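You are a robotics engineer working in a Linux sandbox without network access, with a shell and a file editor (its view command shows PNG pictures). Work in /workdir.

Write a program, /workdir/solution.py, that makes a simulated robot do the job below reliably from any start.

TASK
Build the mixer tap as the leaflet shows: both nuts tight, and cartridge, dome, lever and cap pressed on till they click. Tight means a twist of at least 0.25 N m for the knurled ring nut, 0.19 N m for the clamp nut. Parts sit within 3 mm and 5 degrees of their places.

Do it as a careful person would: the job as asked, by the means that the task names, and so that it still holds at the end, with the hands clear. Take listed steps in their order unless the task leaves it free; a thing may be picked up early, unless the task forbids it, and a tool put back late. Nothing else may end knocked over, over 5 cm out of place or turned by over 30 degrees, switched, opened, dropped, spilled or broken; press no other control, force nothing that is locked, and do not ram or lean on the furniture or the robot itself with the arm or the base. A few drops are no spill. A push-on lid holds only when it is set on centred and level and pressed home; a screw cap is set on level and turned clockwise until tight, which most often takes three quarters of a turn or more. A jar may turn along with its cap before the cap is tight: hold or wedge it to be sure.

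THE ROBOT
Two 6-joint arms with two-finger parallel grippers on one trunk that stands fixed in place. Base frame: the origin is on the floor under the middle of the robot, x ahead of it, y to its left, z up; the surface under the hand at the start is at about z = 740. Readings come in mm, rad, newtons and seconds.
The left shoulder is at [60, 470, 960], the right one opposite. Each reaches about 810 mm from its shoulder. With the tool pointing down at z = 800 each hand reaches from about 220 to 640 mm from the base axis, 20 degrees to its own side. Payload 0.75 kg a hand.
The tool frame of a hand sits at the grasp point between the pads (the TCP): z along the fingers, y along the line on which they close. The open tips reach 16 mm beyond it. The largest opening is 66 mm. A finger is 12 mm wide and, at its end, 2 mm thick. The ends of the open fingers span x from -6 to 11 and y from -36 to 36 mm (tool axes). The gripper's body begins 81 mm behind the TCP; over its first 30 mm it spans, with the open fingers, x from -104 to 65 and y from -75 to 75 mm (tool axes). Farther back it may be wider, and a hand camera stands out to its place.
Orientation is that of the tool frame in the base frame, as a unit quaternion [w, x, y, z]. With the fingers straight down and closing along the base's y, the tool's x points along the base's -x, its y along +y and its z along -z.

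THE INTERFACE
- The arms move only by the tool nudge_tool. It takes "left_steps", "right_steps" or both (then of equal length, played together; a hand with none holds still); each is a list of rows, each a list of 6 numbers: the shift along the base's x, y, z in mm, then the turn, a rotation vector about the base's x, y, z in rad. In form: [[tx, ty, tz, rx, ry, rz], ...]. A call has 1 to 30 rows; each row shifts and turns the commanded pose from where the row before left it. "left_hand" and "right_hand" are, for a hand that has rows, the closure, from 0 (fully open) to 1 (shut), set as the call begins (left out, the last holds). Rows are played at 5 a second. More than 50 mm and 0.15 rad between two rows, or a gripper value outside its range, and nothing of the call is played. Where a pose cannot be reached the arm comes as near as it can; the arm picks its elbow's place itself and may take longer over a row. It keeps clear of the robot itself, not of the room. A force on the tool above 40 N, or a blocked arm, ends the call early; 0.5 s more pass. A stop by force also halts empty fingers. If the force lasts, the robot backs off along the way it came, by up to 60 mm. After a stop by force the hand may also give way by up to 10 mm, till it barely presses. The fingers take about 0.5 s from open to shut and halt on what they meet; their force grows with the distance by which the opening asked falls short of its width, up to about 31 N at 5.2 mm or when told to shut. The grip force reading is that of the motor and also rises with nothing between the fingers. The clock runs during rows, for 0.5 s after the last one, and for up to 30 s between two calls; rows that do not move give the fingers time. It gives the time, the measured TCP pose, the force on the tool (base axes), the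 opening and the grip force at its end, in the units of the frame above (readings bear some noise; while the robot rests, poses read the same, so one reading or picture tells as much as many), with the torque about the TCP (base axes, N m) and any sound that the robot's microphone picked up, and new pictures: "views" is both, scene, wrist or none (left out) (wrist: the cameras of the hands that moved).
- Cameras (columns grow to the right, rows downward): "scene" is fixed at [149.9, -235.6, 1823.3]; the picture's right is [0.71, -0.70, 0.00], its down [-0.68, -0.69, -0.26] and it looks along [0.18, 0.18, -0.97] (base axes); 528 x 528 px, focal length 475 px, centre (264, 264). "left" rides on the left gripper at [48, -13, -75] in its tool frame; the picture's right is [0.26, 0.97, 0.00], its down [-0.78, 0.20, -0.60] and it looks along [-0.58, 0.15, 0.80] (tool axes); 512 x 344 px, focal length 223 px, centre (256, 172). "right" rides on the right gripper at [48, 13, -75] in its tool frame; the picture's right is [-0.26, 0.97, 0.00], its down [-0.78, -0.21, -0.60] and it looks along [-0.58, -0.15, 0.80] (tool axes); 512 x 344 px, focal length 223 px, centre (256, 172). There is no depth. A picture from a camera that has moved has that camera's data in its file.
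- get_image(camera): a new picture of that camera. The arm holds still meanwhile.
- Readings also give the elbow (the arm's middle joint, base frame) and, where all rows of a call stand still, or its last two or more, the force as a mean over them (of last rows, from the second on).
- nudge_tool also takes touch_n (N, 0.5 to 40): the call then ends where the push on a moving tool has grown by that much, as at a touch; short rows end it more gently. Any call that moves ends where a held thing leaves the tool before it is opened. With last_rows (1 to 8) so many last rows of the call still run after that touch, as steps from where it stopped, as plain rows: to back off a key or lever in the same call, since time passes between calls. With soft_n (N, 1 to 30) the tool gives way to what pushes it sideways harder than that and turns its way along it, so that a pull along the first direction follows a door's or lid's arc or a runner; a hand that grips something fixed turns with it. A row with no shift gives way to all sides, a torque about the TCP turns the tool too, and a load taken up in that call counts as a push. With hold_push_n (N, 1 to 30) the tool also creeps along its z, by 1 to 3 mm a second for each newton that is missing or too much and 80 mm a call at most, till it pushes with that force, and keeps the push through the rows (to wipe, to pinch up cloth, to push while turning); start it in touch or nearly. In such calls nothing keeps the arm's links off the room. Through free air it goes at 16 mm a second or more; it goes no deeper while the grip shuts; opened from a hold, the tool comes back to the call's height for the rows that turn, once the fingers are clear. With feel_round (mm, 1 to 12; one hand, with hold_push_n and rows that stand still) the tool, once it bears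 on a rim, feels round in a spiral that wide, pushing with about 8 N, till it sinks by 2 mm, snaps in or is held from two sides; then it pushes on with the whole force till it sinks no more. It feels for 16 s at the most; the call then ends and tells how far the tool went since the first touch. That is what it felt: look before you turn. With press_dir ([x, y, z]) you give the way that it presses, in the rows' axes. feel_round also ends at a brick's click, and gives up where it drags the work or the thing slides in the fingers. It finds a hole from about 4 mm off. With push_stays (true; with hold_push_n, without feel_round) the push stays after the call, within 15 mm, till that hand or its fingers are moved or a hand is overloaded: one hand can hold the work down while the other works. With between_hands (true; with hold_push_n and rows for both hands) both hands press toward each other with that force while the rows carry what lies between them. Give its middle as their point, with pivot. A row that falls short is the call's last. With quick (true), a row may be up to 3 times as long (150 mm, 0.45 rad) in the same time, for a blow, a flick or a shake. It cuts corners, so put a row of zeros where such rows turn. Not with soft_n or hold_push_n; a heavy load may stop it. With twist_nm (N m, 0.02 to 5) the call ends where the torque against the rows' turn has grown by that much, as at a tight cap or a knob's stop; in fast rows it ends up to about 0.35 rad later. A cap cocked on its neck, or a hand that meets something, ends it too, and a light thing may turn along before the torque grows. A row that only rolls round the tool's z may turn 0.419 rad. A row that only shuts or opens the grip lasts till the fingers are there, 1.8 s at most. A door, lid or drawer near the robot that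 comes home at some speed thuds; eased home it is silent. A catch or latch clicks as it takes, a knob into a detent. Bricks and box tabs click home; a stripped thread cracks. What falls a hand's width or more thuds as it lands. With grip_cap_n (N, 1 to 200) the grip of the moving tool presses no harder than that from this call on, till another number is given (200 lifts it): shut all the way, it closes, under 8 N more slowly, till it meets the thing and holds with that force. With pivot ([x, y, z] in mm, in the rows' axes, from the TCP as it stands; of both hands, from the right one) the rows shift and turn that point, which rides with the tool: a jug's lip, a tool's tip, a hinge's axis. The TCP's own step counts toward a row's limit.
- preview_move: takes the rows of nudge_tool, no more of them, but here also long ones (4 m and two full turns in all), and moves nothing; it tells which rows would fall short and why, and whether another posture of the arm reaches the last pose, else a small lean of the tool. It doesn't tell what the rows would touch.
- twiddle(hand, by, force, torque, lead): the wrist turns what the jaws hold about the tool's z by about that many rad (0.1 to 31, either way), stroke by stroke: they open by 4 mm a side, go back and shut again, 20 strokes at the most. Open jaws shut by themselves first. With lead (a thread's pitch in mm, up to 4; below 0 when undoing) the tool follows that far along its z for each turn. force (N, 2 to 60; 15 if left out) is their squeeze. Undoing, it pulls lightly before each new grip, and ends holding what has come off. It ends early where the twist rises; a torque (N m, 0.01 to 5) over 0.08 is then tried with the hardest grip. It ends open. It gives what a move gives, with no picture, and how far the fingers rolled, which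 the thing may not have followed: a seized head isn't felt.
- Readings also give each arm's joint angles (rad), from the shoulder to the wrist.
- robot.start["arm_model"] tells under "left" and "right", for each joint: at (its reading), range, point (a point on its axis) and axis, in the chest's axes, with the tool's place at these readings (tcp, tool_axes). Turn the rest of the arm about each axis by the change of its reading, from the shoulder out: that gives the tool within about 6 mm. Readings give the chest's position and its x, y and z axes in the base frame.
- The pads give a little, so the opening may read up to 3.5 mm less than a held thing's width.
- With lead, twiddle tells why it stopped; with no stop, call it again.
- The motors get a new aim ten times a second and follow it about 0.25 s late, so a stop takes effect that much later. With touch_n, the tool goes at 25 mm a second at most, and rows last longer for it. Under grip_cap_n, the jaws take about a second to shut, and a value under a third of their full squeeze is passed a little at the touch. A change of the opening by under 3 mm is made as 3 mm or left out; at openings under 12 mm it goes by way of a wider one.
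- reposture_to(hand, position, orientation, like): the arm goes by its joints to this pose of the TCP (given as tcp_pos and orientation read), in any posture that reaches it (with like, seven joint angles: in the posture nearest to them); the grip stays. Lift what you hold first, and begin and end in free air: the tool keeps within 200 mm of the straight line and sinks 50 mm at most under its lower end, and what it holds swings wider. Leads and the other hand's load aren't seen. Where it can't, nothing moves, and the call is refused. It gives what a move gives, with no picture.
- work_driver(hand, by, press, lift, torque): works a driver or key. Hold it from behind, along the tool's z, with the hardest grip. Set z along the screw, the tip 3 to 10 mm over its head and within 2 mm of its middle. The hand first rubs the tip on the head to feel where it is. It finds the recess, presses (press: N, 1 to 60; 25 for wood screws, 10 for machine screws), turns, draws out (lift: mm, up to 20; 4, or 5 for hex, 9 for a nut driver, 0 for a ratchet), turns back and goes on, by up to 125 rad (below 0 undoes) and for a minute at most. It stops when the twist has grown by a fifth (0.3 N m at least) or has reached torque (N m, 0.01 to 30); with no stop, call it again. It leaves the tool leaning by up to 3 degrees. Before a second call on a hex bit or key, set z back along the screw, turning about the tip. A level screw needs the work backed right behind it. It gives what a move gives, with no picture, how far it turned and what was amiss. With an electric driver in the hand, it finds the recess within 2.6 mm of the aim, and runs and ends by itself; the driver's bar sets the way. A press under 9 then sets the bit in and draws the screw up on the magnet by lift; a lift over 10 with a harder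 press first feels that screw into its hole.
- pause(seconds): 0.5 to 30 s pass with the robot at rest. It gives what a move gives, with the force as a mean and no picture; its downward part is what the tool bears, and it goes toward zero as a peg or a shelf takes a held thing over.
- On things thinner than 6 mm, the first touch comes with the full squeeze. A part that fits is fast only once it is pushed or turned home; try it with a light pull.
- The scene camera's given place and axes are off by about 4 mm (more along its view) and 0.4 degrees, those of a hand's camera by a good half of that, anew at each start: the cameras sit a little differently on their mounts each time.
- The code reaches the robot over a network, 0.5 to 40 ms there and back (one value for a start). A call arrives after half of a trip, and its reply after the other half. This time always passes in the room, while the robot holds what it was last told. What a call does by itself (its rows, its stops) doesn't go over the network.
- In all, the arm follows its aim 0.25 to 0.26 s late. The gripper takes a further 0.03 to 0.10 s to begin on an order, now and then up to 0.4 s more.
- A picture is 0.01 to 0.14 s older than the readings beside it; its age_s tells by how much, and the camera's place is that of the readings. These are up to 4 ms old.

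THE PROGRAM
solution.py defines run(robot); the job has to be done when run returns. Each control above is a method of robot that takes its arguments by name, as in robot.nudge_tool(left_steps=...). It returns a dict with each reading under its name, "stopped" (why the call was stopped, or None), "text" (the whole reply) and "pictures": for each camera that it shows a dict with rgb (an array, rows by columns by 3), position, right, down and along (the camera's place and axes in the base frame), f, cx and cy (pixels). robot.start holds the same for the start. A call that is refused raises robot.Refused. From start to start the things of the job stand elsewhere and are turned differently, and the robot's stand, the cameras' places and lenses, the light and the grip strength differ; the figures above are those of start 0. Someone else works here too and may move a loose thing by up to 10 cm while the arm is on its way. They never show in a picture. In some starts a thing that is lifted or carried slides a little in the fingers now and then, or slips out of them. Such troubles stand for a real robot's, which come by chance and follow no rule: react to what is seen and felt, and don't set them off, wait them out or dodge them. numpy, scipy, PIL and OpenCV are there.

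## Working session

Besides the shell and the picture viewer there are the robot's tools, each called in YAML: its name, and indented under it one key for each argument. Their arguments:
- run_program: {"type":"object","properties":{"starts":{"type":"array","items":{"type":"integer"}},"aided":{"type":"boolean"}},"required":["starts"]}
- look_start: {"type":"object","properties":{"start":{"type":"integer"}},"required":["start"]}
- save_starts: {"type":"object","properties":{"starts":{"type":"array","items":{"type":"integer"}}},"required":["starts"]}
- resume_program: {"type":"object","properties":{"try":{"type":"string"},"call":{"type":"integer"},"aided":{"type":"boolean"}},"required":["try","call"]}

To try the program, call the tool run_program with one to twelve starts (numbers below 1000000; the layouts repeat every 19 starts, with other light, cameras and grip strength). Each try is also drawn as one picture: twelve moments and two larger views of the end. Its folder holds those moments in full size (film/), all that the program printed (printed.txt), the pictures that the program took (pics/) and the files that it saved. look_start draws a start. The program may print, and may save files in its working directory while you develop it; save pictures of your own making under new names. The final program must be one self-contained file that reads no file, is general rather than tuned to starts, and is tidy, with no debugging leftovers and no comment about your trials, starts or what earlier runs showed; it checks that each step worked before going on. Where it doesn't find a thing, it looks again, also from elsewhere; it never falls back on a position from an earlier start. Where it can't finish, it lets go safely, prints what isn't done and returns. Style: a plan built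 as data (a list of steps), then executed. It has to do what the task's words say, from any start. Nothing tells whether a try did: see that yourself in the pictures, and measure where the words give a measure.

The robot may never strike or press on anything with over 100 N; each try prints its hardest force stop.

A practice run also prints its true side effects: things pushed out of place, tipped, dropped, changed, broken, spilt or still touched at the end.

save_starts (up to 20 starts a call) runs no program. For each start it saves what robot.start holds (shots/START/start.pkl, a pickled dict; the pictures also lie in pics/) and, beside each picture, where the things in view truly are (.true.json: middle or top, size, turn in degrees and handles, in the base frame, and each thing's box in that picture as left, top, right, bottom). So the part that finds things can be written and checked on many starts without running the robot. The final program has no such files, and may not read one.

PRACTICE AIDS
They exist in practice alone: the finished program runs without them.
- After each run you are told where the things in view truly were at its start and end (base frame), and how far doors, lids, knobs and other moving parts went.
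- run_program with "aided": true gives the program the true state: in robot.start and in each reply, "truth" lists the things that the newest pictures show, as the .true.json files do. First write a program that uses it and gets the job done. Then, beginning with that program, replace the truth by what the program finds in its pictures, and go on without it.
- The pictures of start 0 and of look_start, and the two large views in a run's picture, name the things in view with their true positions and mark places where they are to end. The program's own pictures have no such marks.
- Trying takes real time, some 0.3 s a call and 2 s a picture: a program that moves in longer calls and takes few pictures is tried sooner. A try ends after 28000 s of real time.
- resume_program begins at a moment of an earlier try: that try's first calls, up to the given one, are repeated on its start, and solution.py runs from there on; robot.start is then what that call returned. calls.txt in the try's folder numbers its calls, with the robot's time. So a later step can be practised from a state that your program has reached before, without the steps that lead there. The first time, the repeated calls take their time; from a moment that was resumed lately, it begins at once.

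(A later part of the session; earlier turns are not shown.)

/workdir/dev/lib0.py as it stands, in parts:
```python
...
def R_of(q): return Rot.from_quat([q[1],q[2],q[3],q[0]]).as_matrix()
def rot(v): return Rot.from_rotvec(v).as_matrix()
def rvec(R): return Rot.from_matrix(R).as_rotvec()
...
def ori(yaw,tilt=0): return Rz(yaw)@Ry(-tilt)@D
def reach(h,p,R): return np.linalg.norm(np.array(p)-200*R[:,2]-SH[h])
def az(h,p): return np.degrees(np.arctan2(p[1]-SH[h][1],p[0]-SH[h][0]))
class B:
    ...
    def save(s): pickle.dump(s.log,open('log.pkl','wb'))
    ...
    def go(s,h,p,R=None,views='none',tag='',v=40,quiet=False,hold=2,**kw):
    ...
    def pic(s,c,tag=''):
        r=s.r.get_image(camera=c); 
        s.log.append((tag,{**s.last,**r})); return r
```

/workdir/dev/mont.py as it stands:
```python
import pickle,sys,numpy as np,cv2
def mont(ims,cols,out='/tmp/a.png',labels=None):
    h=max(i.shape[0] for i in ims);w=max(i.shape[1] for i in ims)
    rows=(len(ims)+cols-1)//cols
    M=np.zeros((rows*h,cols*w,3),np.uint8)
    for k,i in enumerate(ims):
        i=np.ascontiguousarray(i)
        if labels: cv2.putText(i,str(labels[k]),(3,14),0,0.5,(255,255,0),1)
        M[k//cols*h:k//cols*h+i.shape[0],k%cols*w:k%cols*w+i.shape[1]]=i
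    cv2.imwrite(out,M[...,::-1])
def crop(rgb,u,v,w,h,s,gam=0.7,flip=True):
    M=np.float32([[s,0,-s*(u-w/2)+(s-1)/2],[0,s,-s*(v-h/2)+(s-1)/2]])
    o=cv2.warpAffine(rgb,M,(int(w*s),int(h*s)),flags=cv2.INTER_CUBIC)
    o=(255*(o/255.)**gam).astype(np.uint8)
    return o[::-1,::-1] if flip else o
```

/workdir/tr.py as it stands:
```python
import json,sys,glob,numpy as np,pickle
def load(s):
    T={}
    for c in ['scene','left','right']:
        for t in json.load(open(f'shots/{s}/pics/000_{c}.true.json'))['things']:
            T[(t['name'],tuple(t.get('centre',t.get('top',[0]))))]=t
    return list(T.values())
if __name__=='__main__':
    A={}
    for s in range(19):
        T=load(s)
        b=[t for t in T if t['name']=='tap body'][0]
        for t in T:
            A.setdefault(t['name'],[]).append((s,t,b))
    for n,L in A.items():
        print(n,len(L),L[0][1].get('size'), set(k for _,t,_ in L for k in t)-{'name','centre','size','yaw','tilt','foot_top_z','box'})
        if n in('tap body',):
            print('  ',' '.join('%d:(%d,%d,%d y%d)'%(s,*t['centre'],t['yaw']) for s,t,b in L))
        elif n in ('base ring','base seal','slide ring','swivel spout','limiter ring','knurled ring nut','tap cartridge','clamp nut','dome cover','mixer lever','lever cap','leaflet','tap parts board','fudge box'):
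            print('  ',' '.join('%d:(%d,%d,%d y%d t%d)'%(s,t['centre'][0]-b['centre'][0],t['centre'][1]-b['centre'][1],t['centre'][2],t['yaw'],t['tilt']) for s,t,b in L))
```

View /tmp/a.png

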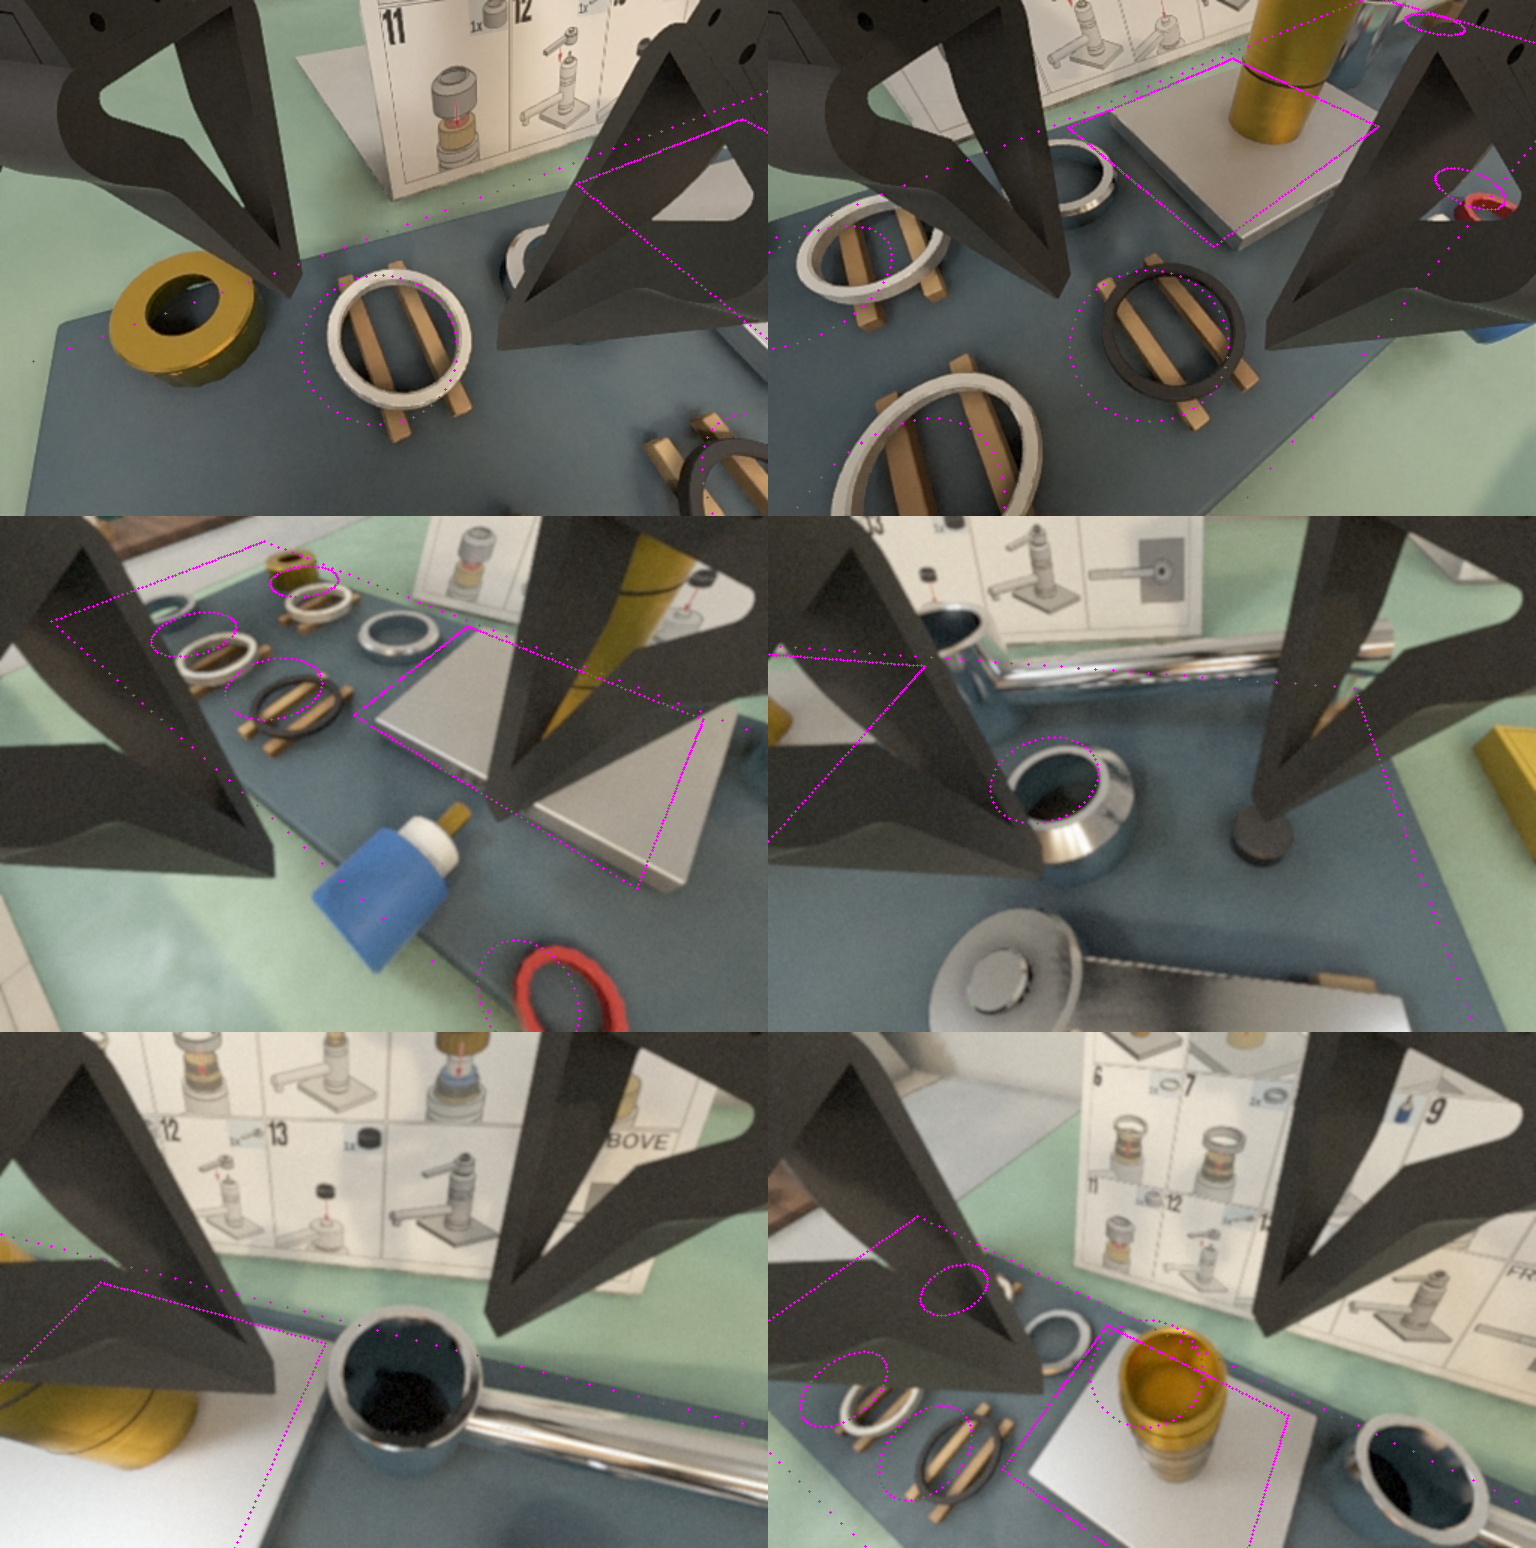

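```bash
cd /workdir; cat > /tmp/o.py <<'E'
import sys; sys.path.insert(0,'/workdir/dev')
from mont import *
from tr import load
def proj(p,X):
    d=X-p['position']; z=d@p['along']
    return np.stack([p['cx']+p['f']*(d@p['right'])/z,p['cy']+p['f']*(d@p['down'])/z],-1),z
ims=[]
for s in range(19):
    d=pickle.load(open(f'shots/{s}/start.pkl','rb')); p=d['pictures']['scene']
    b=[t for t in load(s) if t['name']=='tap body'][0]['centre']
    xs=np.arange(250,-290,-2.3); ys=np.arange(450,-450,-2.3)
    X=np.stack(np.broadcast_arrays(b[0]+xs[:,None],b[1]+ys[None,:],756.),-1)
    uv,z=proj(p,X); uv=uv.astype(np.float32)
    ims.append(cv2.remap(p['rgb'],uv[...,0],uv[...,1],cv2.INTER_LINEAR))
mont(ims,4,labels=range(19))
E
cp tr.py dev/; python3 /tmp/o.py
```

```text
(no output)
```

View /tmp/a.png

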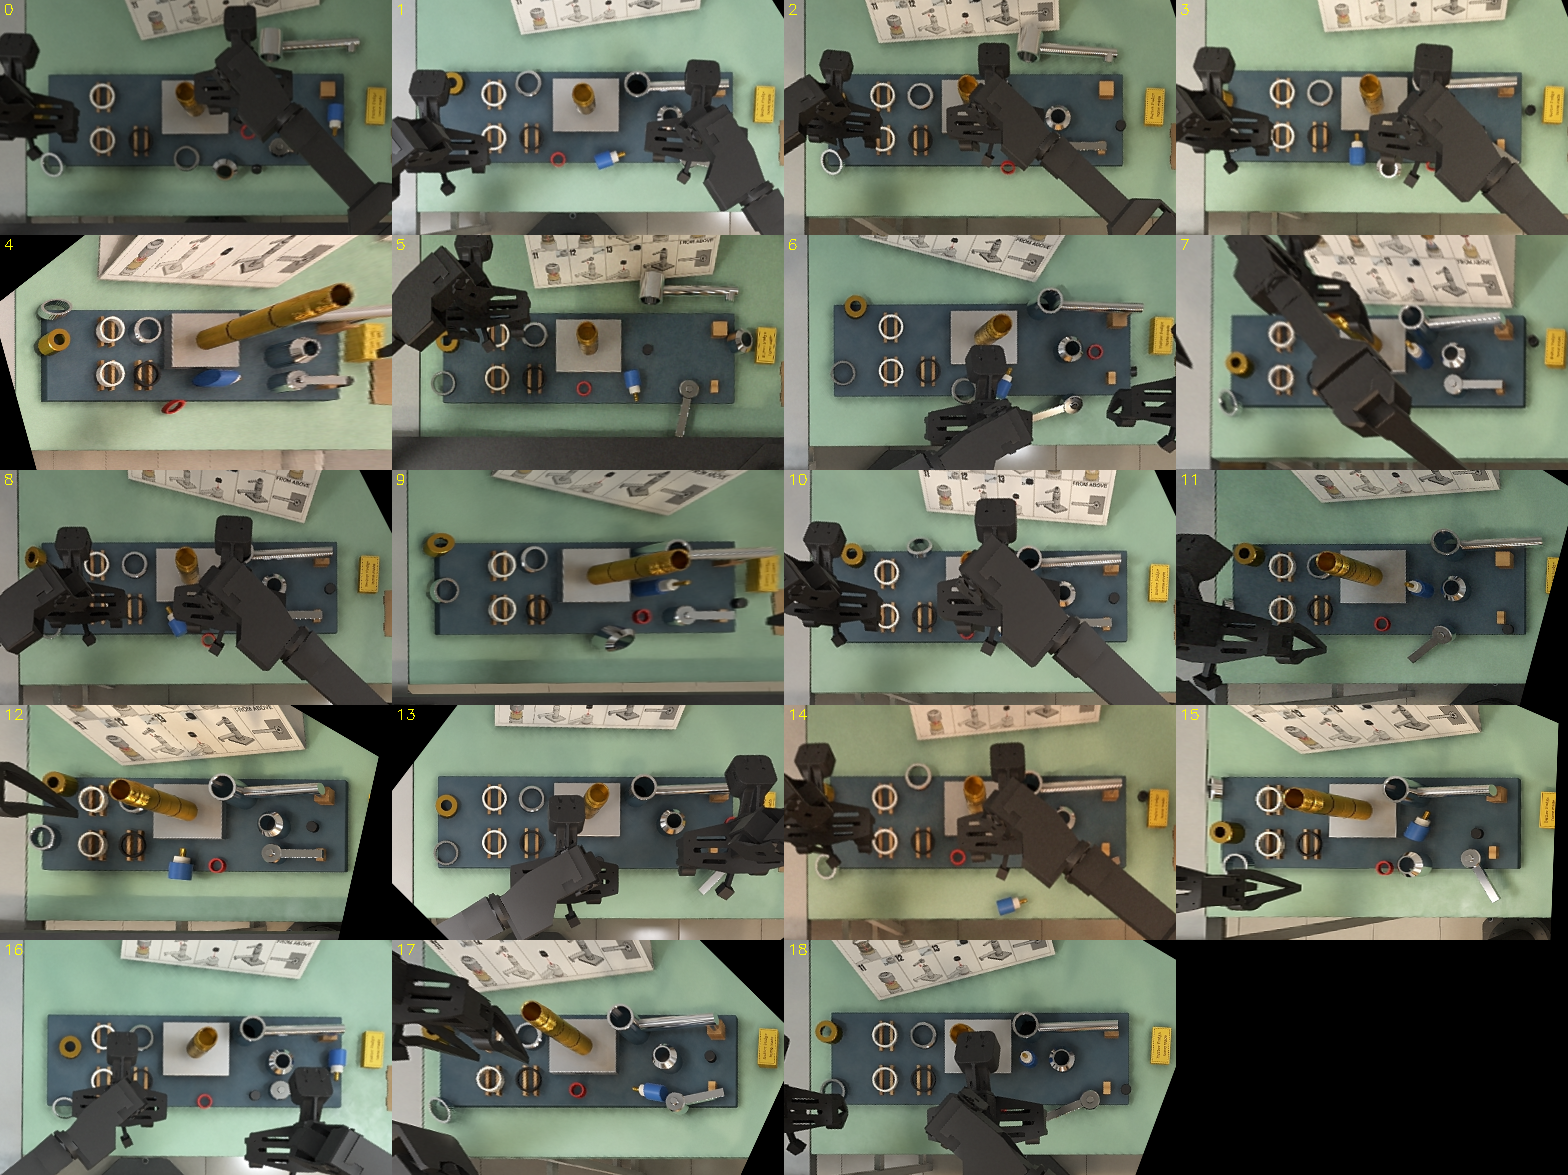

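```bash
cd /workdir; cat > solution.py <<'E'
import sys; sys.path.insert(0,'/workdir/dev')
from lib0 import *
def run(robot):
    b=B(robot); c=np.array(b.truth['tap body']['centre']); rng=np.random.default_rng(1)
    park={'left':[250,450,1050],'right':[250,-450,1050]}
    b.go('left',park['left'],D,quiet=True); b.go('right',park['right'],D,quiet=True)
    b.pic('scene','scene')
    for h,sg in (('left',1),('right',-1)):
        k=0
        while k<26:
            tg=c+[rng.uniform(-110,30),sg*rng.uniform(-60,300),0]; tg[2]=760
            R=ori(az(h,tg)+rng.uniform(-70,70)*(k%3>0)+(180*rng.choice([-.6,.6]) if k%6==0 else 0),rng.uniform(-15,35))
            p=tg-R[:,2]*rng.uniform(90,260)
            near=abs(p[1]-c[1])<170
            if reach(h,p,R)>595 or p[2]<(940 if near else 860) or p[0]>c[0]+20 or p[0]<230: continue
            up=np.array([p[0],p[1],max(p[2],940)])
            if reach(h,up,R)>595: continue
            p0,R0=b.cmd[h]; p0=np.array([p0[0],p0[1],max(p0[2],940)])
            if max(reach(h,p0+(up-p0)*t,rot(rvec(R@R0.T)*t)@R0) for t in np.linspace(0,1,11))>598: continue
            if np.linalg.norm(rvec(R@R0.T))>2.3: continue
            if p0[2]>b.cmd[h][0][2]: b.go(h,p0,quiet=True,hold=0)
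            if up[2]>p[2]: b.go(h,up,R,quiet=True,hold=0)
            b.go(h,p,R,'wrist','cal',quiet=True,hold=3); k+=1
        p0=b.cmd[h][0]; b.go(h,[p0[0],p0[1],max(p0[2],940)],quiet=True)
        b.go(h,park[h],D,'wrist','open',quiet=True)
        for g in (0.3,0.6,1):
            b.go(h,park[h],D,'wrist','grip',hold=5,**{h+'_hand':g})
    b.save()
E
```

```text
(no output)
```

run_program:
  starts: [12,14,0]
  aided: true

```text
start 12: the program ran to its end; ended at 217 s after 112 calls; force stops 0; side effects: none; picture: runs/004_start12/film.png
truly, at the start (base frame, mm): base seal middle [366.0, 26.0, 765.0], turned -90.0 degrees; base ring middle [466.0, 26.0, 762.0], turned -90.0 degrees; slide ring middle [366.0, 111.0, 766.0], turned -90.0 degrees; swivel spout middle [478.0, -300.0, 787.0], turned 0.0 degrees; slide ring middle [466.0, 111.0, 766.0], turned -90.0 degrees; limiter ring middle [322.0, -157.0, 760.0], turned 12.0 degrees; knurled ring nut middle [381.0, 223.0, 762.0], turned 35.0 degrees; tap cartridge middle [324.0, -92.0, 773.0], turned 84.0 degrees; clamp nut middle [499.0, 184.0, 766.0], turned 157.0 degrees; dome cover middle [411.0, -289.0, 772.0], turned -90.0 degrees; mixer lever middle [348.0, -333.0, 769.0], turned 0.0 degrees; lever cap middle [411.0, -369.0, 761.0], turned -90.0 degrees; tap body middle [441.0, -99.0, 820.0], turned -90.0 degrees; tap parts board middle [416.0, -99.0, 760.0], turned -90.0 degrees; leaflet middle [670.0, -122.0, 873.0], turned -84.0 degrees; fudge box middle [446.0, -512.0, 749.0], turned -3.0 degrees
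truly, at the end (base frame, mm): base seal middle [366.0, 26.0, 765.0], turned -90.0 degrees; base ring middle [466.0, 26.0, 762.0], turned -90.0 degrees; slide ring middle [366.0, 111.0, 766.0], turned -90.0 degrees; swivel spout middle [478.0, -300.0, 787.0], turned 0.0 degrees; slide ring middle [466.0, 111.0, 766.0], turned -90.0 degrees; limiter ring middle [322.0, -157.0, 760.0], turned 12.0 degrees; knurled ring nut middle [381.0, 223.0, 762.0], turned 35.0 degrees; tap cartridge middle [324.0, -92.0, 773.0], turned 84.0 degrees; clamp nut middle [499.0, 184.0, 766.0], turned 157.0 degrees; dome cover middle [411.0, -289.0, 772.0], turned -90.0 degrees; mixer lever middle [348.0, -333.0, 769.0], turned 0.0 degrees; lever cap middle [411.0, -369.0, 761.0], turned -90.0 degrees; cup divider middle [443.0, 534.0, 806.0], turned -90.0 degrees; brown mailer left inner wall middle [358.0, -583.0, 741.0], turned to 0.0 degrees (shut 90.0, open 0.0); brown mailer left wall top middle [358.0, -617.0, 741.0], turned to 0.0 degrees (shut 90.0, open 0.0); brown mailer left front ear middle [269.0, -661.0, 741.0], turned to -0.0 degrees (shut 90.0, open 0.0)
truly, parts that move: brown mailer left inner wall turns from 90 (shut) to 0 (open) degrees: 0 at the start, 0 to 0 on the way, 0 at the end; brown mailer left wall top turns from 90 (shut) to 0 (open) degrees: 0 at the start, 0 to 0 on the way, 0 at the end; brown mailer left back ear turns from 90 (shut) to 0 (open) degrees: 0 at the start, 0 to 0 on the way, 0 at the end; brown mailer left outer wall turns from 90 (shut) to 0 (open) degrees: -0 at the start, -0 to -0 on the way, -0 at the end; brown mailer left front ear turns from 90 (shut) to 0 (open) degrees: -0 at the start, -0 to -0 on the way, -0 at the end
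go grip left [ 250.  450. 1050.] err [1.  0.4 3.1] [-0.7  0.1  0. ] F [-2.4, -0.4, -5.1] w 45.9  
go grip left [ 250.  450. 1050.] err [0.9 0.8 3.4] [-0.7  0.   0. ] F [-1.7, 0.5, -2.6] w 26.1  
go grip left [ 250.  450. 1050.] err [1.  0.8 3.7] [-0.7  0.   0. ] F [1.6, 0.1, -2.1] w 0.0  
go grip right [ 250. -450. 1050.] err [-1.1 -0.7  1.3] [0.6 0.5 0. ] F [-1.6, 0.3, -3.8] w 45.9  
go grip right [ 250. -450. 1050.] err [-1.  -1.3  1.6] [0.7 0.3 0. ] F [0.8, -0.9, -3.6] w 26.1  
go grip right [ 250. -450. 1050.] err [-0.6 -0.6  2. ] [0.5 0.3 0. ] F [0.5, -0.8, -1.9] w 0.0

start 14: the program ran to its end; ended at 221 s after 116 calls; force stops 0; side effects: none; picture: runs/004_start14/film.png
truly, at the start (base frame, mm): base seal middle [416.0, 26.0, 765.0], turned -90.0 degrees; base ring middle [565.0, 36.0, 762.0], turned -175.0 degrees; slide ring middle [416.0, 111.0, 766.0], turned -90.0 degrees; swivel spout middle [528.0, -300.0, 787.0], turned 0.0 degrees; slide ring middle [516.0, 111.0, 766.0], turned -90.0 degrees; limiter ring middle [382.0, -53.0, 760.0], turned 156.0 degrees; knurled ring nut middle [363.0, 247.0, 755.0], turned 49.0 degrees; tap cartridge middle [276.0, -177.0, 758.0], turned 16.0 degrees; clamp nut middle [527.0, 253.0, 761.0], turned -150.0 degrees; dome cover middle [461.0, -289.0, 772.0], turned -90.0 degrees; mixer lever middle [356.0, -356.0, 763.0], turned 18.0 degrees; lever cap middle [527.0, -479.0, 745.0], turned 177.0 degrees; tap body middle [491.0, -99.0, 820.0], turned -90.0 degrees; tap parts board middle [466.0, -99.0, 760.0], turned -90.0 degrees
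truly, at the end (base frame, mm): base seal middle [416.0, 26.0, 765.0], turned -90.0 degrees; base ring middle [565.0, 36.0, 762.0], turned -175.0 degrees; slide ring middle [416.0, 111.0, 766.0], turned -90.0 degrees; swivel spout middle [528.0, -300.0, 787.0], turned 0.0 degrees; slide ring middle [516.0, 111.0, 766.0], turned -90.0 degrees; limiter ring middle [382.0, -53.0, 760.0], turned 156.0 degrees; knurled ring nut middle [363.0, 247.0, 755.0], turned 49.0 degrees; tap cartridge middle [276.0, -177.0, 758.0], turned 16.0 degrees; clamp nut middle [527.0, 253.0, 761.0], turned -150.0 degrees; dome cover middle [461.0, -289.0, 772.0], turned -90.0 degrees; mixer lever middle [356.0, -356.0, 763.0], turned 18.0 degrees; lever cap middle [527.0, -479.0, 745.0], turned 177.0 degrees; cup divider middle [493.0, 534.0, 806.0], turned -90.0 degrees; brown mailer left inner wall middle [408.0, -583.0, 741.0], turned to 0.0 degrees (shut 90.0, open 0.0); brown mailer left front ear middle [319.0, -661.0, 741.0], turned to -0.0 degrees (shut 90.0, open 0.0); brown mailer left wall top middle [408.0, -617.0, 741.0], turned to 0.0 degrees (shut 90.0, open 0.0)
truly, parts that move: brown mailer left inner wall turns from 90 (shut) to 0 (open) degrees: 0 at the start, 0 to 0 on the way, 0 at the end; brown mailer left front ear turns from 90 (shut) to 0 (open) degrees: -0 at the start, -0 to -0 on the way, -0 at the end; brown mailer left wall top turns from 90 (shut) to 0 (open) degrees: 0 at the start, 0 to 0 on the way, 0 at the end; brown mailer left outer wall turns from 90 (shut) to 0 (open) degrees: -0 at the start, -0 to -0 on the way, -0 at the end; brown mailer left back ear turns from 90 (shut) to 0 (open) degrees: 0 at the start, 0 to 0 on the way, 0 at the end
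go grip left [ 250.  450. 1050.] err [ 0.5 -0.3  1.1] [-0.6  0.3 -0.1] F [0.5, 0.0, -3.9] w 46.0  
go grip left [ 250.  450. 1050.] err [ 0.4 -0.1  1.2] [-0.6  0.3 -0.1] F [-0.6, 0.3, -4.8] w 26.0  
go grip left [ 250.  450. 1050.] err [ 0.5 -0.2  1.4] [-0.6  0.3 -0.1] F [2.6, 1.0, -1.9] w 0.0  
go grip right [ 250. -450. 1050.] err [0.6 1.9 0.3] [0.8 0.6 0.2] F [-0.5, 0.7, -3.7] w 46.0  
go grip right [ 250. -450. 1050.] err [0.8 1.8 0.6] [0.8 0.5 0.2] F [0.0, -0.9, -2.2] w 26.0  
go grip right [ 250. -450. 1050.] err [0.8 1.8 1.2] [0.8 0.5 0.2] F [0.0, -0.8, -1.9] w 0.0

start 0: the program ran to its end; ended at 216 s after 108 calls; force stops 0; side effects: none; picture: runs/004_start0/film.png
truly, at the start (base frame, mm): base seal middle [366.0, 76.0, 765.0], turned -90.0 degrees; base ring middle [325.0, -28.0, 762.0], turned 146.0 degrees; slide ring middle [366.0, 161.0, 766.0], turned -90.0 degrees; swivel spout middle [580.0, -307.0, 761.0], turned 88.0 degrees; slide ring middle [466.0, 161.0, 766.0], turned -90.0 degrees; limiter ring middle [386.0, -169.0, 760.0], turned -84.0 degrees; knurled ring nut middle [313.0, 279.0, 757.0], turned 123.0 degrees; tap cartridge middle [408.0, -366.0, 773.0], turned 178.0 degrees; clamp nut middle [438.0, 303.0, 761.0], turned 111.0 degrees; dome cover middle [300.0, -117.0, 768.0], turned 166.0 degrees; mixer lever middle [348.0, -283.0, 769.0], turned 0.0 degrees; lever cap middle [301.0, -187.0, 753.0], turned -45.0 degrees; tap body middle [441.0, -49.0, 820.0], turned -90.0 degrees; tap parts board middle [416.0, -49.0, 760.0], turned -90.0 degrees; fudge box middle [446.0, -462.0, 749.0], turned -3.0 degrees; leaflet middle [737.0, -109.0, 873.0], turned -79.0 degrees
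truly, at the end (base frame, mm): base seal middle [366.0, 76.0, 765.0], turned -90.0 degrees; base ring middle [325.0, -28.0, 762.0], turned 146.0 degrees; slide ring middle [366.0, 161.0, 766.0], turned -90.0 degrees; swivel spout middle [580.0, -307.0, 761.0], turned 88.0 degrees; slide ring middle [466.0, 161.0, 766.0], turned -90.0 degrees; limiter ring middle [386.0, -169.0, 760.0], turned -84.0 degrees; knurled ring nut middle [313.0, 279.0, 757.0], turned 123.0 degrees; tap cartridge middle [408.0, -366.0, 773.0], turned 178.0 degrees; clamp nut middle [438.0, 303.0, 761.0], turned 111.0 degrees; dome cover middle [300.0, -117.0, 768.0], turned 166.0 degrees; mixer lever middle [348.0, -283.0, 769.0], turned 0.0 degrees; lever cap middle [301.0, -187.0, 753.0], turned -45.0 degrees; brown mailer left inner wall middle [358.0, -533.0, 741.0], turned to 0.0 degrees (shut 90.0, open 0.0); cup divider middle [443.0, 584.0, 806.0], turned -90.0 degrees; brown mailer left wall top middle [358.0, -567.0, 741.0], turned to 0.0 degrees (shut 90.0, open 0.0); brown mailer left front ear middle [269.0, -611.0, 741.0], turned to -0.0 degrees (shut 90.0, open 0.0)
truly, parts that move: brown mailer left inner wall turns from 90 (shut) to 0 (open) degrees: 0 at the start, 0 to 0 on the way, 0 at the end; brown mailer left wall top turns from 90 (shut) to 0 (open) degrees: 0 at the start, 0 to 0 on the way, 0 at the end; brown mailer left front ear turns from 90 (shut) to 0 (open) degrees: -0 at the start, -0 to -0 on the way, -0 at the end; brown mailer left outer wall turns from 90 (shut) to 0 (open) degrees: -0 at the start, -0 to -0 on the way, -0 at the end
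go grip left [ 250.  450. 1050.] err [ 0.2 -2.3  3.6] [-0.7 -0.3  0. ] F [5.8, -0.8, 3.5] w 46.0  
go grip left [ 250.  450. 1050.] err [-0.7 -2.3  3.7] [-0.9 -0.1  0. ] F [5.1, -0.8, 2.1] w 26.0  
go grip left [ 250.  450. 1050.] err [-0.9 -2.3  3.6] [-0.8 -0.1  0. ] F [3.8, -0.1, 1.3] w 0.0  
go grip right [ 250. -450. 1050.] err [0.2 3.2 3.3] [ 0.7 -0.3  0.1] F [5.4, 0.9, 2.2] w 46.0  
go grip right [ 250. -450. 1050.] err [-0.1  3.2  3.2] [ 0.7 -0.3  0.1] F [4.5, 0.4, 1.5] w 26.0  
go grip right [ 250. -450. 1050.] err [-0.1  3.1  3.1] [ 0.7 -0.3  0.1] F [1.4, 0.1, 0.7] w 0.0
```

```bash
ls -la --time-style=full-iso /workdir/runs/*/log.pkl /workdir/runs/*/solution.py
```

```text
-rw-r--r-- 1 agent agent     1472 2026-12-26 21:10:58.630421491 +0000 /workdir/runs/002_start12/solution.py
-rw-r--r-- 1 agent agent 17360424 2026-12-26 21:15:46.748395388 +0000 /workdir/runs/003_start12/log.pkl
-rw-r--r-- 1 agent agent     1658 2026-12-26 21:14:19.166001027 +0000 /workdir/runs/003_start12/solution.py
-rw-r--r-- 1 agent agent 34735189 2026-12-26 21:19:59.032384058 +0000 /workdir/runs/004_start0/log.pkl
-rw-r--r-- 1 agent agent     1542 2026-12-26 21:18:05.703805009 +0000 /workdir/runs/004_start0/solution.py
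-rw-r--r-- 1 agent agent 34732456 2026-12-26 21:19:57.940384107 +0000 /workdir/runs/004_start12/log.pkl
-rw-r--r-- 1 agent agent     1542 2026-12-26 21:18:04.914783068 +0000 /workdir/runs/004_start12/solution.py
-rw-r--r-- 1 agent agent 34736218 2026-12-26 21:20:01.464383949 +0000 /workdir/runs/004_start14/log.pkl
-rw-r--r-- 1 agent agent     1542 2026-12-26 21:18:06.709831915 +0000 /workdir/runs/004_start14/solution.py
```

```bash
cd /workdir; cat > /tmp/o.py <<'E'
import sys; sys.path.insert(0,'/workdir/dev')
from mont import *
L=pickle.load(open('runs/004_start12/log.pkl','rb'))
ims=[r['pictures']['left']['rgb'] for t,r in L if t in('open','grip') and 'left' in r['pictures']]
A=np.stack([r['pictures']['left']['rgb'] for t,r in L if t in('cal',) and 'left' in r['pictures']])
ims[0]=np.percentile(A,85,axis=0).astype(np.uint8)
out=[]
for i in ims:
    o=crop(i,256,172,512,344,1.5,0.55,False).copy()
    for u in range(0,512,50):
        for v in range(0,344,50): cv2.circle(o,(int(u*1.5),int(v*1.5)),1,(255,0,255),-1)
    out.append(o)
mont(out,2)
E
python3 /tmp/o.py
```

```text
(no output)
```

View /tmp/a.png

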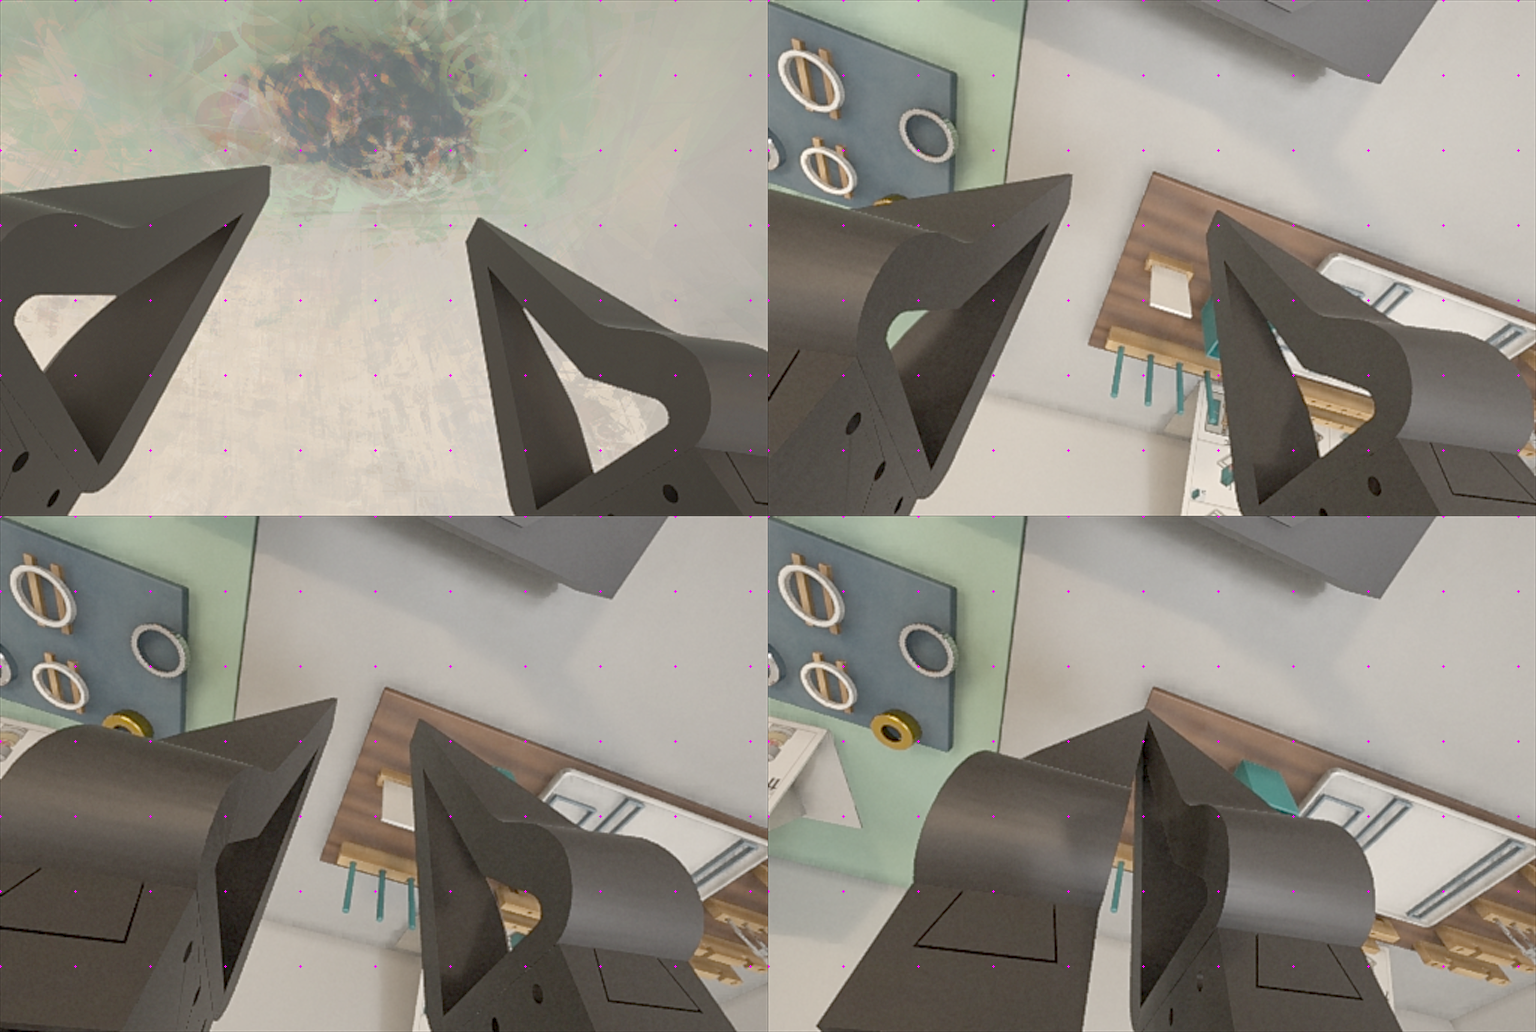

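```bash
cd /workdir; cat > /tmp/o.py <<'E'
import numpy as np,pickle,sys
sys.path.insert(0,'dev')
from lib0 import *
from scipy.optimize import least_squares
# nominal camera in tool frame, mean over starts
C={}
for h in('left','right'):
    P=[];A=[]
    for s in range(19):
        d=pickle.load(open(f'shots/{s}/start.pkl','rb'));p=d['pictures'][h];R=R_of(d[h+'_orientation'])
        P.append(R.T@(p['position']-d[h+'_tcp_pos']));A.append(R.T@np.c_[p['right'],p['down'],p['along']])
    C[h]=(np.mean(P,0),np.mean(A,0)); 
    np.set_printoptions(precision=3);print(h,C[h][0],np.std(P,0),'\n',C[h][1].T, np.degrees(np.std([rvec(a@C[h][1].T) for a in A],0)))
def tri(obs,sg):
    c,A=C['left']
    def f(X):
        o=[]
        for w,u,v in obs:
            d=A.T@(X+[0,sg*w/2,0]-c); o+=[256+222.9*d[0]/d[2]-u/1.5,172+222.9*d[1]/d[2]-v/1.5]
        return o
    r=least_squares(f,[0,0,-10.]); return r.x.round(1),np.abs(r.fun).max().round(1)
print('A tip1',tri([(66,269,166),(46,303,174),(26,335,182),(0,379,193)],-1))
print('A tip2',tri([(66,270,194),(46,303,202),(26,335,210)],-1))
print('B tip1',tri([(66,479,218),(46,448,211),(26,419,203),(0,381,193)],1))
print('B tip2',tri([(66,467,242),(46,439,235),(26,411,228)],1))
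print('A base',tri([(66,95,492),(46,158,498),(26,219,503)],-1))
print('B base',tri([(26,429,500),(0,365,490)],1))
print('B knee',tri([(66,668,333),(46,607,320),(26,543,306),(0,472,288)],1))
print('A knee',tri([(46,107,208),(26,157,222),(0,255,240)],-1))
print('B top',tri([(46,700,340),(26,635,323),(0,570,308)],1))
print('A top',tri([(26,95,208),(0,215,235)],-1))
print('B out',tri([(26,703,440),(0,606,432)],1))
E
python3 /tmp/o.py
```

```text
left [ 47.638 -12.625 -75.602] [0.316 0.373 0.136] 
 [[ 0.257  0.967 -0.   ]
 [-0.776  0.206 -0.596]
 [-0.576  0.153  0.803]] [0.056 0.068 0.052]
right [ 47.598  12.651 -75.101] [0.173 0.174 0.168] 
 [[-0.256  0.967  0.001]
 [-0.776 -0.205 -0.597]
 [-0.577 -0.153  0.802]] [0.055 0.059 0.058]
A tip1 (array([ 3.6, -2.8, 18.7]), np.float64(0.9))
A tip2 (array([-4.7, -1.5, 17.3]), np.float64(0.3))
B tip1 (array([ 2.9, -2. , 19.9]), np.float64(0.8))
B tip2 (array([-6.2, -2.2, 18.8]), np.float64(0.4))
A base (array([-27.8,  -9.9, -53.9]), np.float64(0.3))
B base (array([-24.8,   2.8, -51. ]), np.float64(1.2))
B knee (array([ 20.1,   6.8, -40.6]), np.float64(4.5))
A knee (array([ 11.6, -26.5, -28.3]), np.float64(7.4))
B top (array([ 20.5,  22.2, -40.9]), np.float64(4.7))
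A top (array([ 21.8, -26.5, -42.1]), np.float64(0.7))
B out (array([ 17.8,  20.8, -57.1]), np.float64(2.1))
```

```bash
cd /workdir; cat > dev/v0.py <<'E'
import numpy as np, cv2, pickle
from scipy.spatial.transform import Rotation as Rot
from scipy.optimize import least_squares
from lib0 import *
from mont import *
BLADE=np.array([(5,-.5,17),(-6,-.5,17),(5,3,17),(-6,3,17),(-28,-.5,-53),(-28,26,-53),(12,27,-29),(12,-.5,-29)],float)
BULGE=np.array([(x,y,z) for y in(-.5,27) for x,z in((12,-29),(20,-35),(23,-44),(23,-60),(10,-74),(-28,-53),(-28,-74))],float)
class View:
    def __init__(s,r,cam):
        p=r['pictures'][cam]; s.cam=cam; s.rgb=p['rgb']; s.f=p['f']; s.c=np.array([p['cx']-.5,p['cy']-.5])
        s.pos=np.array(p['position']); s.R=Rot.from_matrix(np.c_[p['right'],p['down'],p['along']]).as_matrix()
        s.pos0,s.R0=s.pos.copy(),s.R.copy()
        s.img=cv2.GaussianBlur(s.rgb.astype(np.float32),(0,0),.7)
        s.mask=np.ones(s.rgb.shape[:2],np.uint8); s.r=r
        if cam!='scene':
            s.tcp=np.array(r[cam+'_tcp_pos']); s.Rt=R_of(r[cam+'_orientation']); s.w=r[cam+'_gripper_width']; s.q=np.array(r[cam+'_joint angles'])
            for sg in(1,-1):
                for H in(BLADE,BULGE):
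                    X=(H*[1,sg,1]+[0,sg*s.w/2,0])@s.Rt.T+s.tcp
                    uv,z=s.proj(X); cv2.fillConvexPoly(s.mask,cv2.convexHull(np.clip(uv,-3e3,3e3).astype(np.int32)),0)
            s.mask=cv2.erode(s.mask,np.ones((15,15),np.uint8))
    def proj(s,X,pos=None,R=None):
        d=(X-(s.pos if pos is None else pos))@(s.R if R is None else R); z=np.maximum(d[...,2],1e-3)
        return s.c+s.f*d[...,:2]/z[...,None],d[...,2]
    def samp(s,uv,img=None):
        uv=uv.astype(np.float32); return cv2.remap(s.img if img is None else img,uv[...,0],uv[...,1],cv2.INTER_LINEAR,borderMode=cv2.BORDER_REPLICATE)
    def ok(s,uv,z,m=3):
        h,w=s.mask.shape; i=np.round(np.clip(uv,-9,9999)).astype(int)
        return (z>10)&(i[...,0]>=m)&(i[...,0]<w-m)&(i[...,1]>=m)&(i[...,1]<h-m)&(s.mask[np.clip(i[...,1],0,h-1),np.clip(i[...,0],0,w-1)]>0)
    def find(s,P,T,span,sign=None,usemask=True):
        uv,z=s.proj(P); t=s.proj(P+T*.1)[0]-uv; t/=np.linalg.norm(t,axis=1)[:,None]+1e-9
        n=np.c_[t[:,1],-t[:,0]]; k=np.arange(-span-1,span+1.01,.5)
        G=uv[:,None]+n[:,None]*k[None,:,None]
        S=sum(s.samp(np.clip(G+t[:,None]*a,-99,999)) for a in(-1.5,0,1.5))/3
        d=S[:,2:]-S[:,:-2]; g=np.linalg.norm(d,axis=2)
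        if sign is not None: g=g*((d.sum(2)*sign[:,None]>0)|(sign[:,None]==0))
        kk=k[1:-1]; pk=(g[:,1:-1]>=g[:,:-2])&(g[:,1:-1]>g[:,2:])
        sc=g[:,1:-1]*pk*np.exp(-.5*(kk[1:-1]/(span*.7))**2); j=sc.argmax(1)+1; i=np.arange(len(P))
        a,b,c=g[i,j-1],g[i,j],g[i,j+1]; off=kk[j]+.25*(a-c)/np.minimum(a-2*b+c,-1e-6)
        tg=uv+n*off[:,None]
        good=(sc.max(1)>3)&((s.ok(uv,z)&s.ok(tg,z)) if usemask else (z>0))
        return tg,n,good,b
def seg(a,b,step=5):
    a,b=np.array(a,float),np.array(b,float); L=np.linalg.norm(b-a); n=max(2,int(L/step))
    return a+(b-a)*((np.arange(n)+.5)/n)[:,None],np.tile((b-a)/L,(n,1))
def circle(c,r,n=40,R=np.eye(3)):
    t=np.arange(n)*2*np.pi/n
    return c+r*np.c_[np.cos(t),np.sin(t),0*t]@R.T,np.c_[-np.sin(t),np.cos(t),0*t]@R.T
def box(c,sx,sy,z0,z1,eye,step=5,toponly=False):
    C=np.array([[1,-1],[1,1],[-1,1],[-1,-1],[1,-1]])*[sx/2,sy/2]+c[:2]; out=[]
    for i in range(4):
        t=C[i+1]-C[i]; n=np.array([t[1],-t[0]]); z=z0 if (eye[:2]-C[i])@n>0 and not toponly else z1
        out.append(seg([*C[i],z],[*C[i+1],z],step))
    return np.concatenate([o[0] for o in out]),np.concatenate([o[1] for o in out])
def draw(v,Ps,s=1.5,cols=((255,0,255),(0,255,0),(0,255,255)),uvs=()):
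    im=crop(v.rgb,v.rgb.shape[1]/2,v.rgb.shape[0]/2,v.rgb.shape[1],v.rgb.shape[0],s,.7,False).copy()
    for uv,c in zip([v.proj(P)[0][v.proj(P)[1]>0] for P in Ps]+list(uvs),cols):
        for u in uv:
            if abs(u).max()<2000: cv2.circle(im,tuple(((u+.5)*s-.5).round().astype(int)),0 if s<2.5 else 1,c,-1)
    return im
E
cat > dev/cal0.py <<'E'
from v0 import *
import sys
from tr import load
def model(b,eye,things):
    G=[]
    P,T=box(b+[-25,0,0],210,680,740,756,eye,6); G.append((P,T,1))
    P,T=box(b,119,149,756,766,eye,4,True); G.append((P,T,-1))
    for dx,dy in((-75,210),(25,210)):
        P,T=circle(np.array([b[0]+dx,b[1]+dy,770]),27,30); far=((P-[b[0]+dx,b[1]+dy,770])*(P-eye))[:,:2].sum(1)>0
        P[~far,2]=763.5; G.append((P,T,-1))
    P,T=circle(np.array([b[0],b[1],884]),20,30); far=((P-[b[0],b[1],884])*(P-eye))[:,:2].sum(1)>0
    G.append((P[far],T[far],0))
    return np.concatenate([g[0] for g in G]),np.concatenate([g[1] for g in G]),np.concatenate([np.full(len(g[0]),g[2]) for g in G]),np.concatenate([np.full(len(g[0]),k) for k,g in enumerate(G)])
def coarse(vs,b):
    best=[]
    data=[]
    for v in vs:
        P,T,sg,id=model(b,v.pos,None); g=cv2.GaussianBlur(np.log(v.img.mean(2)+10),(0,0),2.5)
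        gx,gy=cv2.Sobel(g,5,1,0),cv2.Sobel(g,5,0,1)
        uv,z=v.proj(P); t=v.proj(P+T*.1)[0]-uv; t/=np.linalg.norm(t,axis=1)[:,None]+1e-9; n=np.c_[t[:,1],-t[:,0]]
        k=(z>10)&(np.abs(uv-v.c)<[300,210]).all(1)
        data.append((v,P[k],-n[k]*sg[k,None],np.dstack([gx,gy])*v.mask[...,None]))
    def sc(x):
        s=0
        for v,P,n,G in data:
            uv,z=v.proj(P,v.pos0+v.R0@x[3:],v.R0@rot(np.radians(x[:3]))); uv=np.clip(uv,-99,999).astype(np.float32)
            g=cv2.remap(G,uv[None,:,0],uv[None,:,1],cv2.INTER_LINEAR)[0]
            s+=np.clip((g*n).sum(1),0,.4).sum()
        return s
    X=[np.array([a,b_,c,0,0,0.]) for a in np.arange(-7,7.1,1.4) for b_ in np.arange(-7,7.1,1.4) for c in(-4,-2,0,2,4)]
    x=max(X,key=sc); rng=np.random.default_rng(0); s=sc(x)
    for i in range(600):
        y=x+rng.normal(size=6)*[.5,.5,.5,2,2,2]*rng.uniform(.2,1); t=sc(y)
        if t>s: x,s=y,t
    return x
def refine(v,b,x0,spans=(14,9,5,3,2)):
    x=x0.copy()
    def pose(x): return v.pos0+v.R0@x[3:],v.R0@rot(np.radians(x[:3]))
    for sp in spans:
        v.pos,v.R=pose(x); P,T,sg,id=model(b,v.pos,None); tg,n,good,st=v.find(P,T,sp,-sg)
        f=lambda x:np.r_[((v.proj(P[good],*pose(x))[0]-tg[good])*n[good]).sum(1)/(sp*.2)*.6,(x-x0)/[3,3,3,8,8,8]]
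        r=least_squares(f,x,loss='cauchy'); x=r.x
    v.pos,v.R=pose(x); v.x=x; v.res=r.fun[:-6]*sp*.2/.6; v.dbg=(P,tg[good]); v.cov=np.linalg.inv(r.jac.T@r.jac); v.id=id[good]
if __name__=='__main__':
    out={}
    for s in(12,14,0):
        L=pickle.load(open(f'../runs/004_start{s}/log.pkl','rb')); b=np.array([t for t in L[0][1]['truth'] if t['name']=='tap body'][0]['centre'])
        for h in('left','right'):
            vs=[View(r,h) for t,r in L if t=='cal' and h in r['pictures']]
            x0=coarse(vs,b); print(s,h,x0)
            for v in vs: refine(v,b,x0)
            print(' med',np.median([v.x for v in vs],0),'std',np.std([v.x for v in vs],0),'inl',np.array([(abs(v.res)<.7).mean() for v in vs]))
            out[s,h]=vs
    pickle.dump(out,open('/tmp/cal.pkl','wb'))
    mont([draw(v,[v.dbg[0]],1,uvs=[v.dbg[1]]) for v in out[12,'left'][:5]+out[14,'right'][:4]],3)
E
cd dev; sed -i 's#shots/#/workdir/shots/#' tr.py; time python3 cal0.py
```

```text
12 left [ 1.5  2.4 -5.2  4.7  0.7 -8.1]
 med [ 1.3  3.7 -4.8  1.4  0.3 -8.3] std [1.1 1.3 1.1 4.9 9.  4.2] inl [0.9 0.9 0.6 0.8 0.9 0.8 0.9 0.9 0.8 0.9 0.8 0.7 1.  0.9 0.9 0.7 0.8 0.9 0.8 0.7 0.8 0.8 0.7 0.4 0.9 0.6]
12 right [ -3.4   0.7   1.2  -5.1  -3.6 -17.8]
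 med [-3.1  0.3  0.5  2.7 -6.  -4.8] std [ 2.6  2.9  3.1 20.6 13.  13.9] inl [0.9 0.7 0.8 0.5 0.6 1.  0.9 0.7 0.6 0.8 0.8 0.7 1.  0.8 0.8 0.7 0.6 0.6 0.8 0.6 0.7 0.6 0.7 0.7 1.  0.8]
14 left [-1.8 -1.7 -3.3  3.1 -1.9 -9.1]
 med [-1.4  0.  -2.9  0.3 -3.4 -1. ] std [ 4.4  5.5  2.9 25.6 21.4 14.3] inl [0.5 0.6 0.8 0.7 0.8 0.7 0.8 0.8 0.6 0.6 0.6 0.6 0.4 0.7 0.7 0.7 0.8 0.7 0.6 0.7 0.6 0.8 0.5 0.8 0.7 0.7]
14 right [-0.   1.4 -1.7 -2.9  2.1 -2. ]
 med [-1.2  1.2 -2.9  1.2 -2.6 -4.9] std [ 2.6  1.7  1.2 10.5  9.6  6.9] inl [0.9 0.8 0.8 0.6 0.7 1.  0.9 0.7 1.  0.8 0.8 0.8 0.9 0.9 0.7 0.8 0.7 0.6 0.9 0.6 0.6 0.7 0.7 0.6 0.9 0.7]
0 left [ 0.4 -0.9  1.6  3.6  0.2 -1.2]
 med [ 0.1 -0.3  1.4  2.8 -0.  -3. ] std [0.8 1.  0.6 4.  4.5 2.3] inl [1.  0.9 0.7 0.8 0.7 0.9 0.9 0.8 0.8 0.9 0.8 0.7 1.  0.9 0.8 0.8 0.6 0.8 0.8 0.7 0.8 0.7 0.9 0.7 0.7 0.7]
0 right [ 0.2 -0.6 -1.7  4.8  3.3 -0.4]
 med [-0.6  0.1 -1.6 -0.2 -0.2 -1.8] std [1.5 1.2 1.3 7.6 7.7 3.2] inl [1.  0.7 1.  0.7 0.8 0.9 0.9 0.7 1.  0.8 0.9 0.9 0.7 0.9 0.7 0.8 0.7 0.7 0.7 0.8 1.  0.7 1.  0.8 0.9 1. ]
real	0m18.430s
user	0m16.502s
sys	0m2.013s
```

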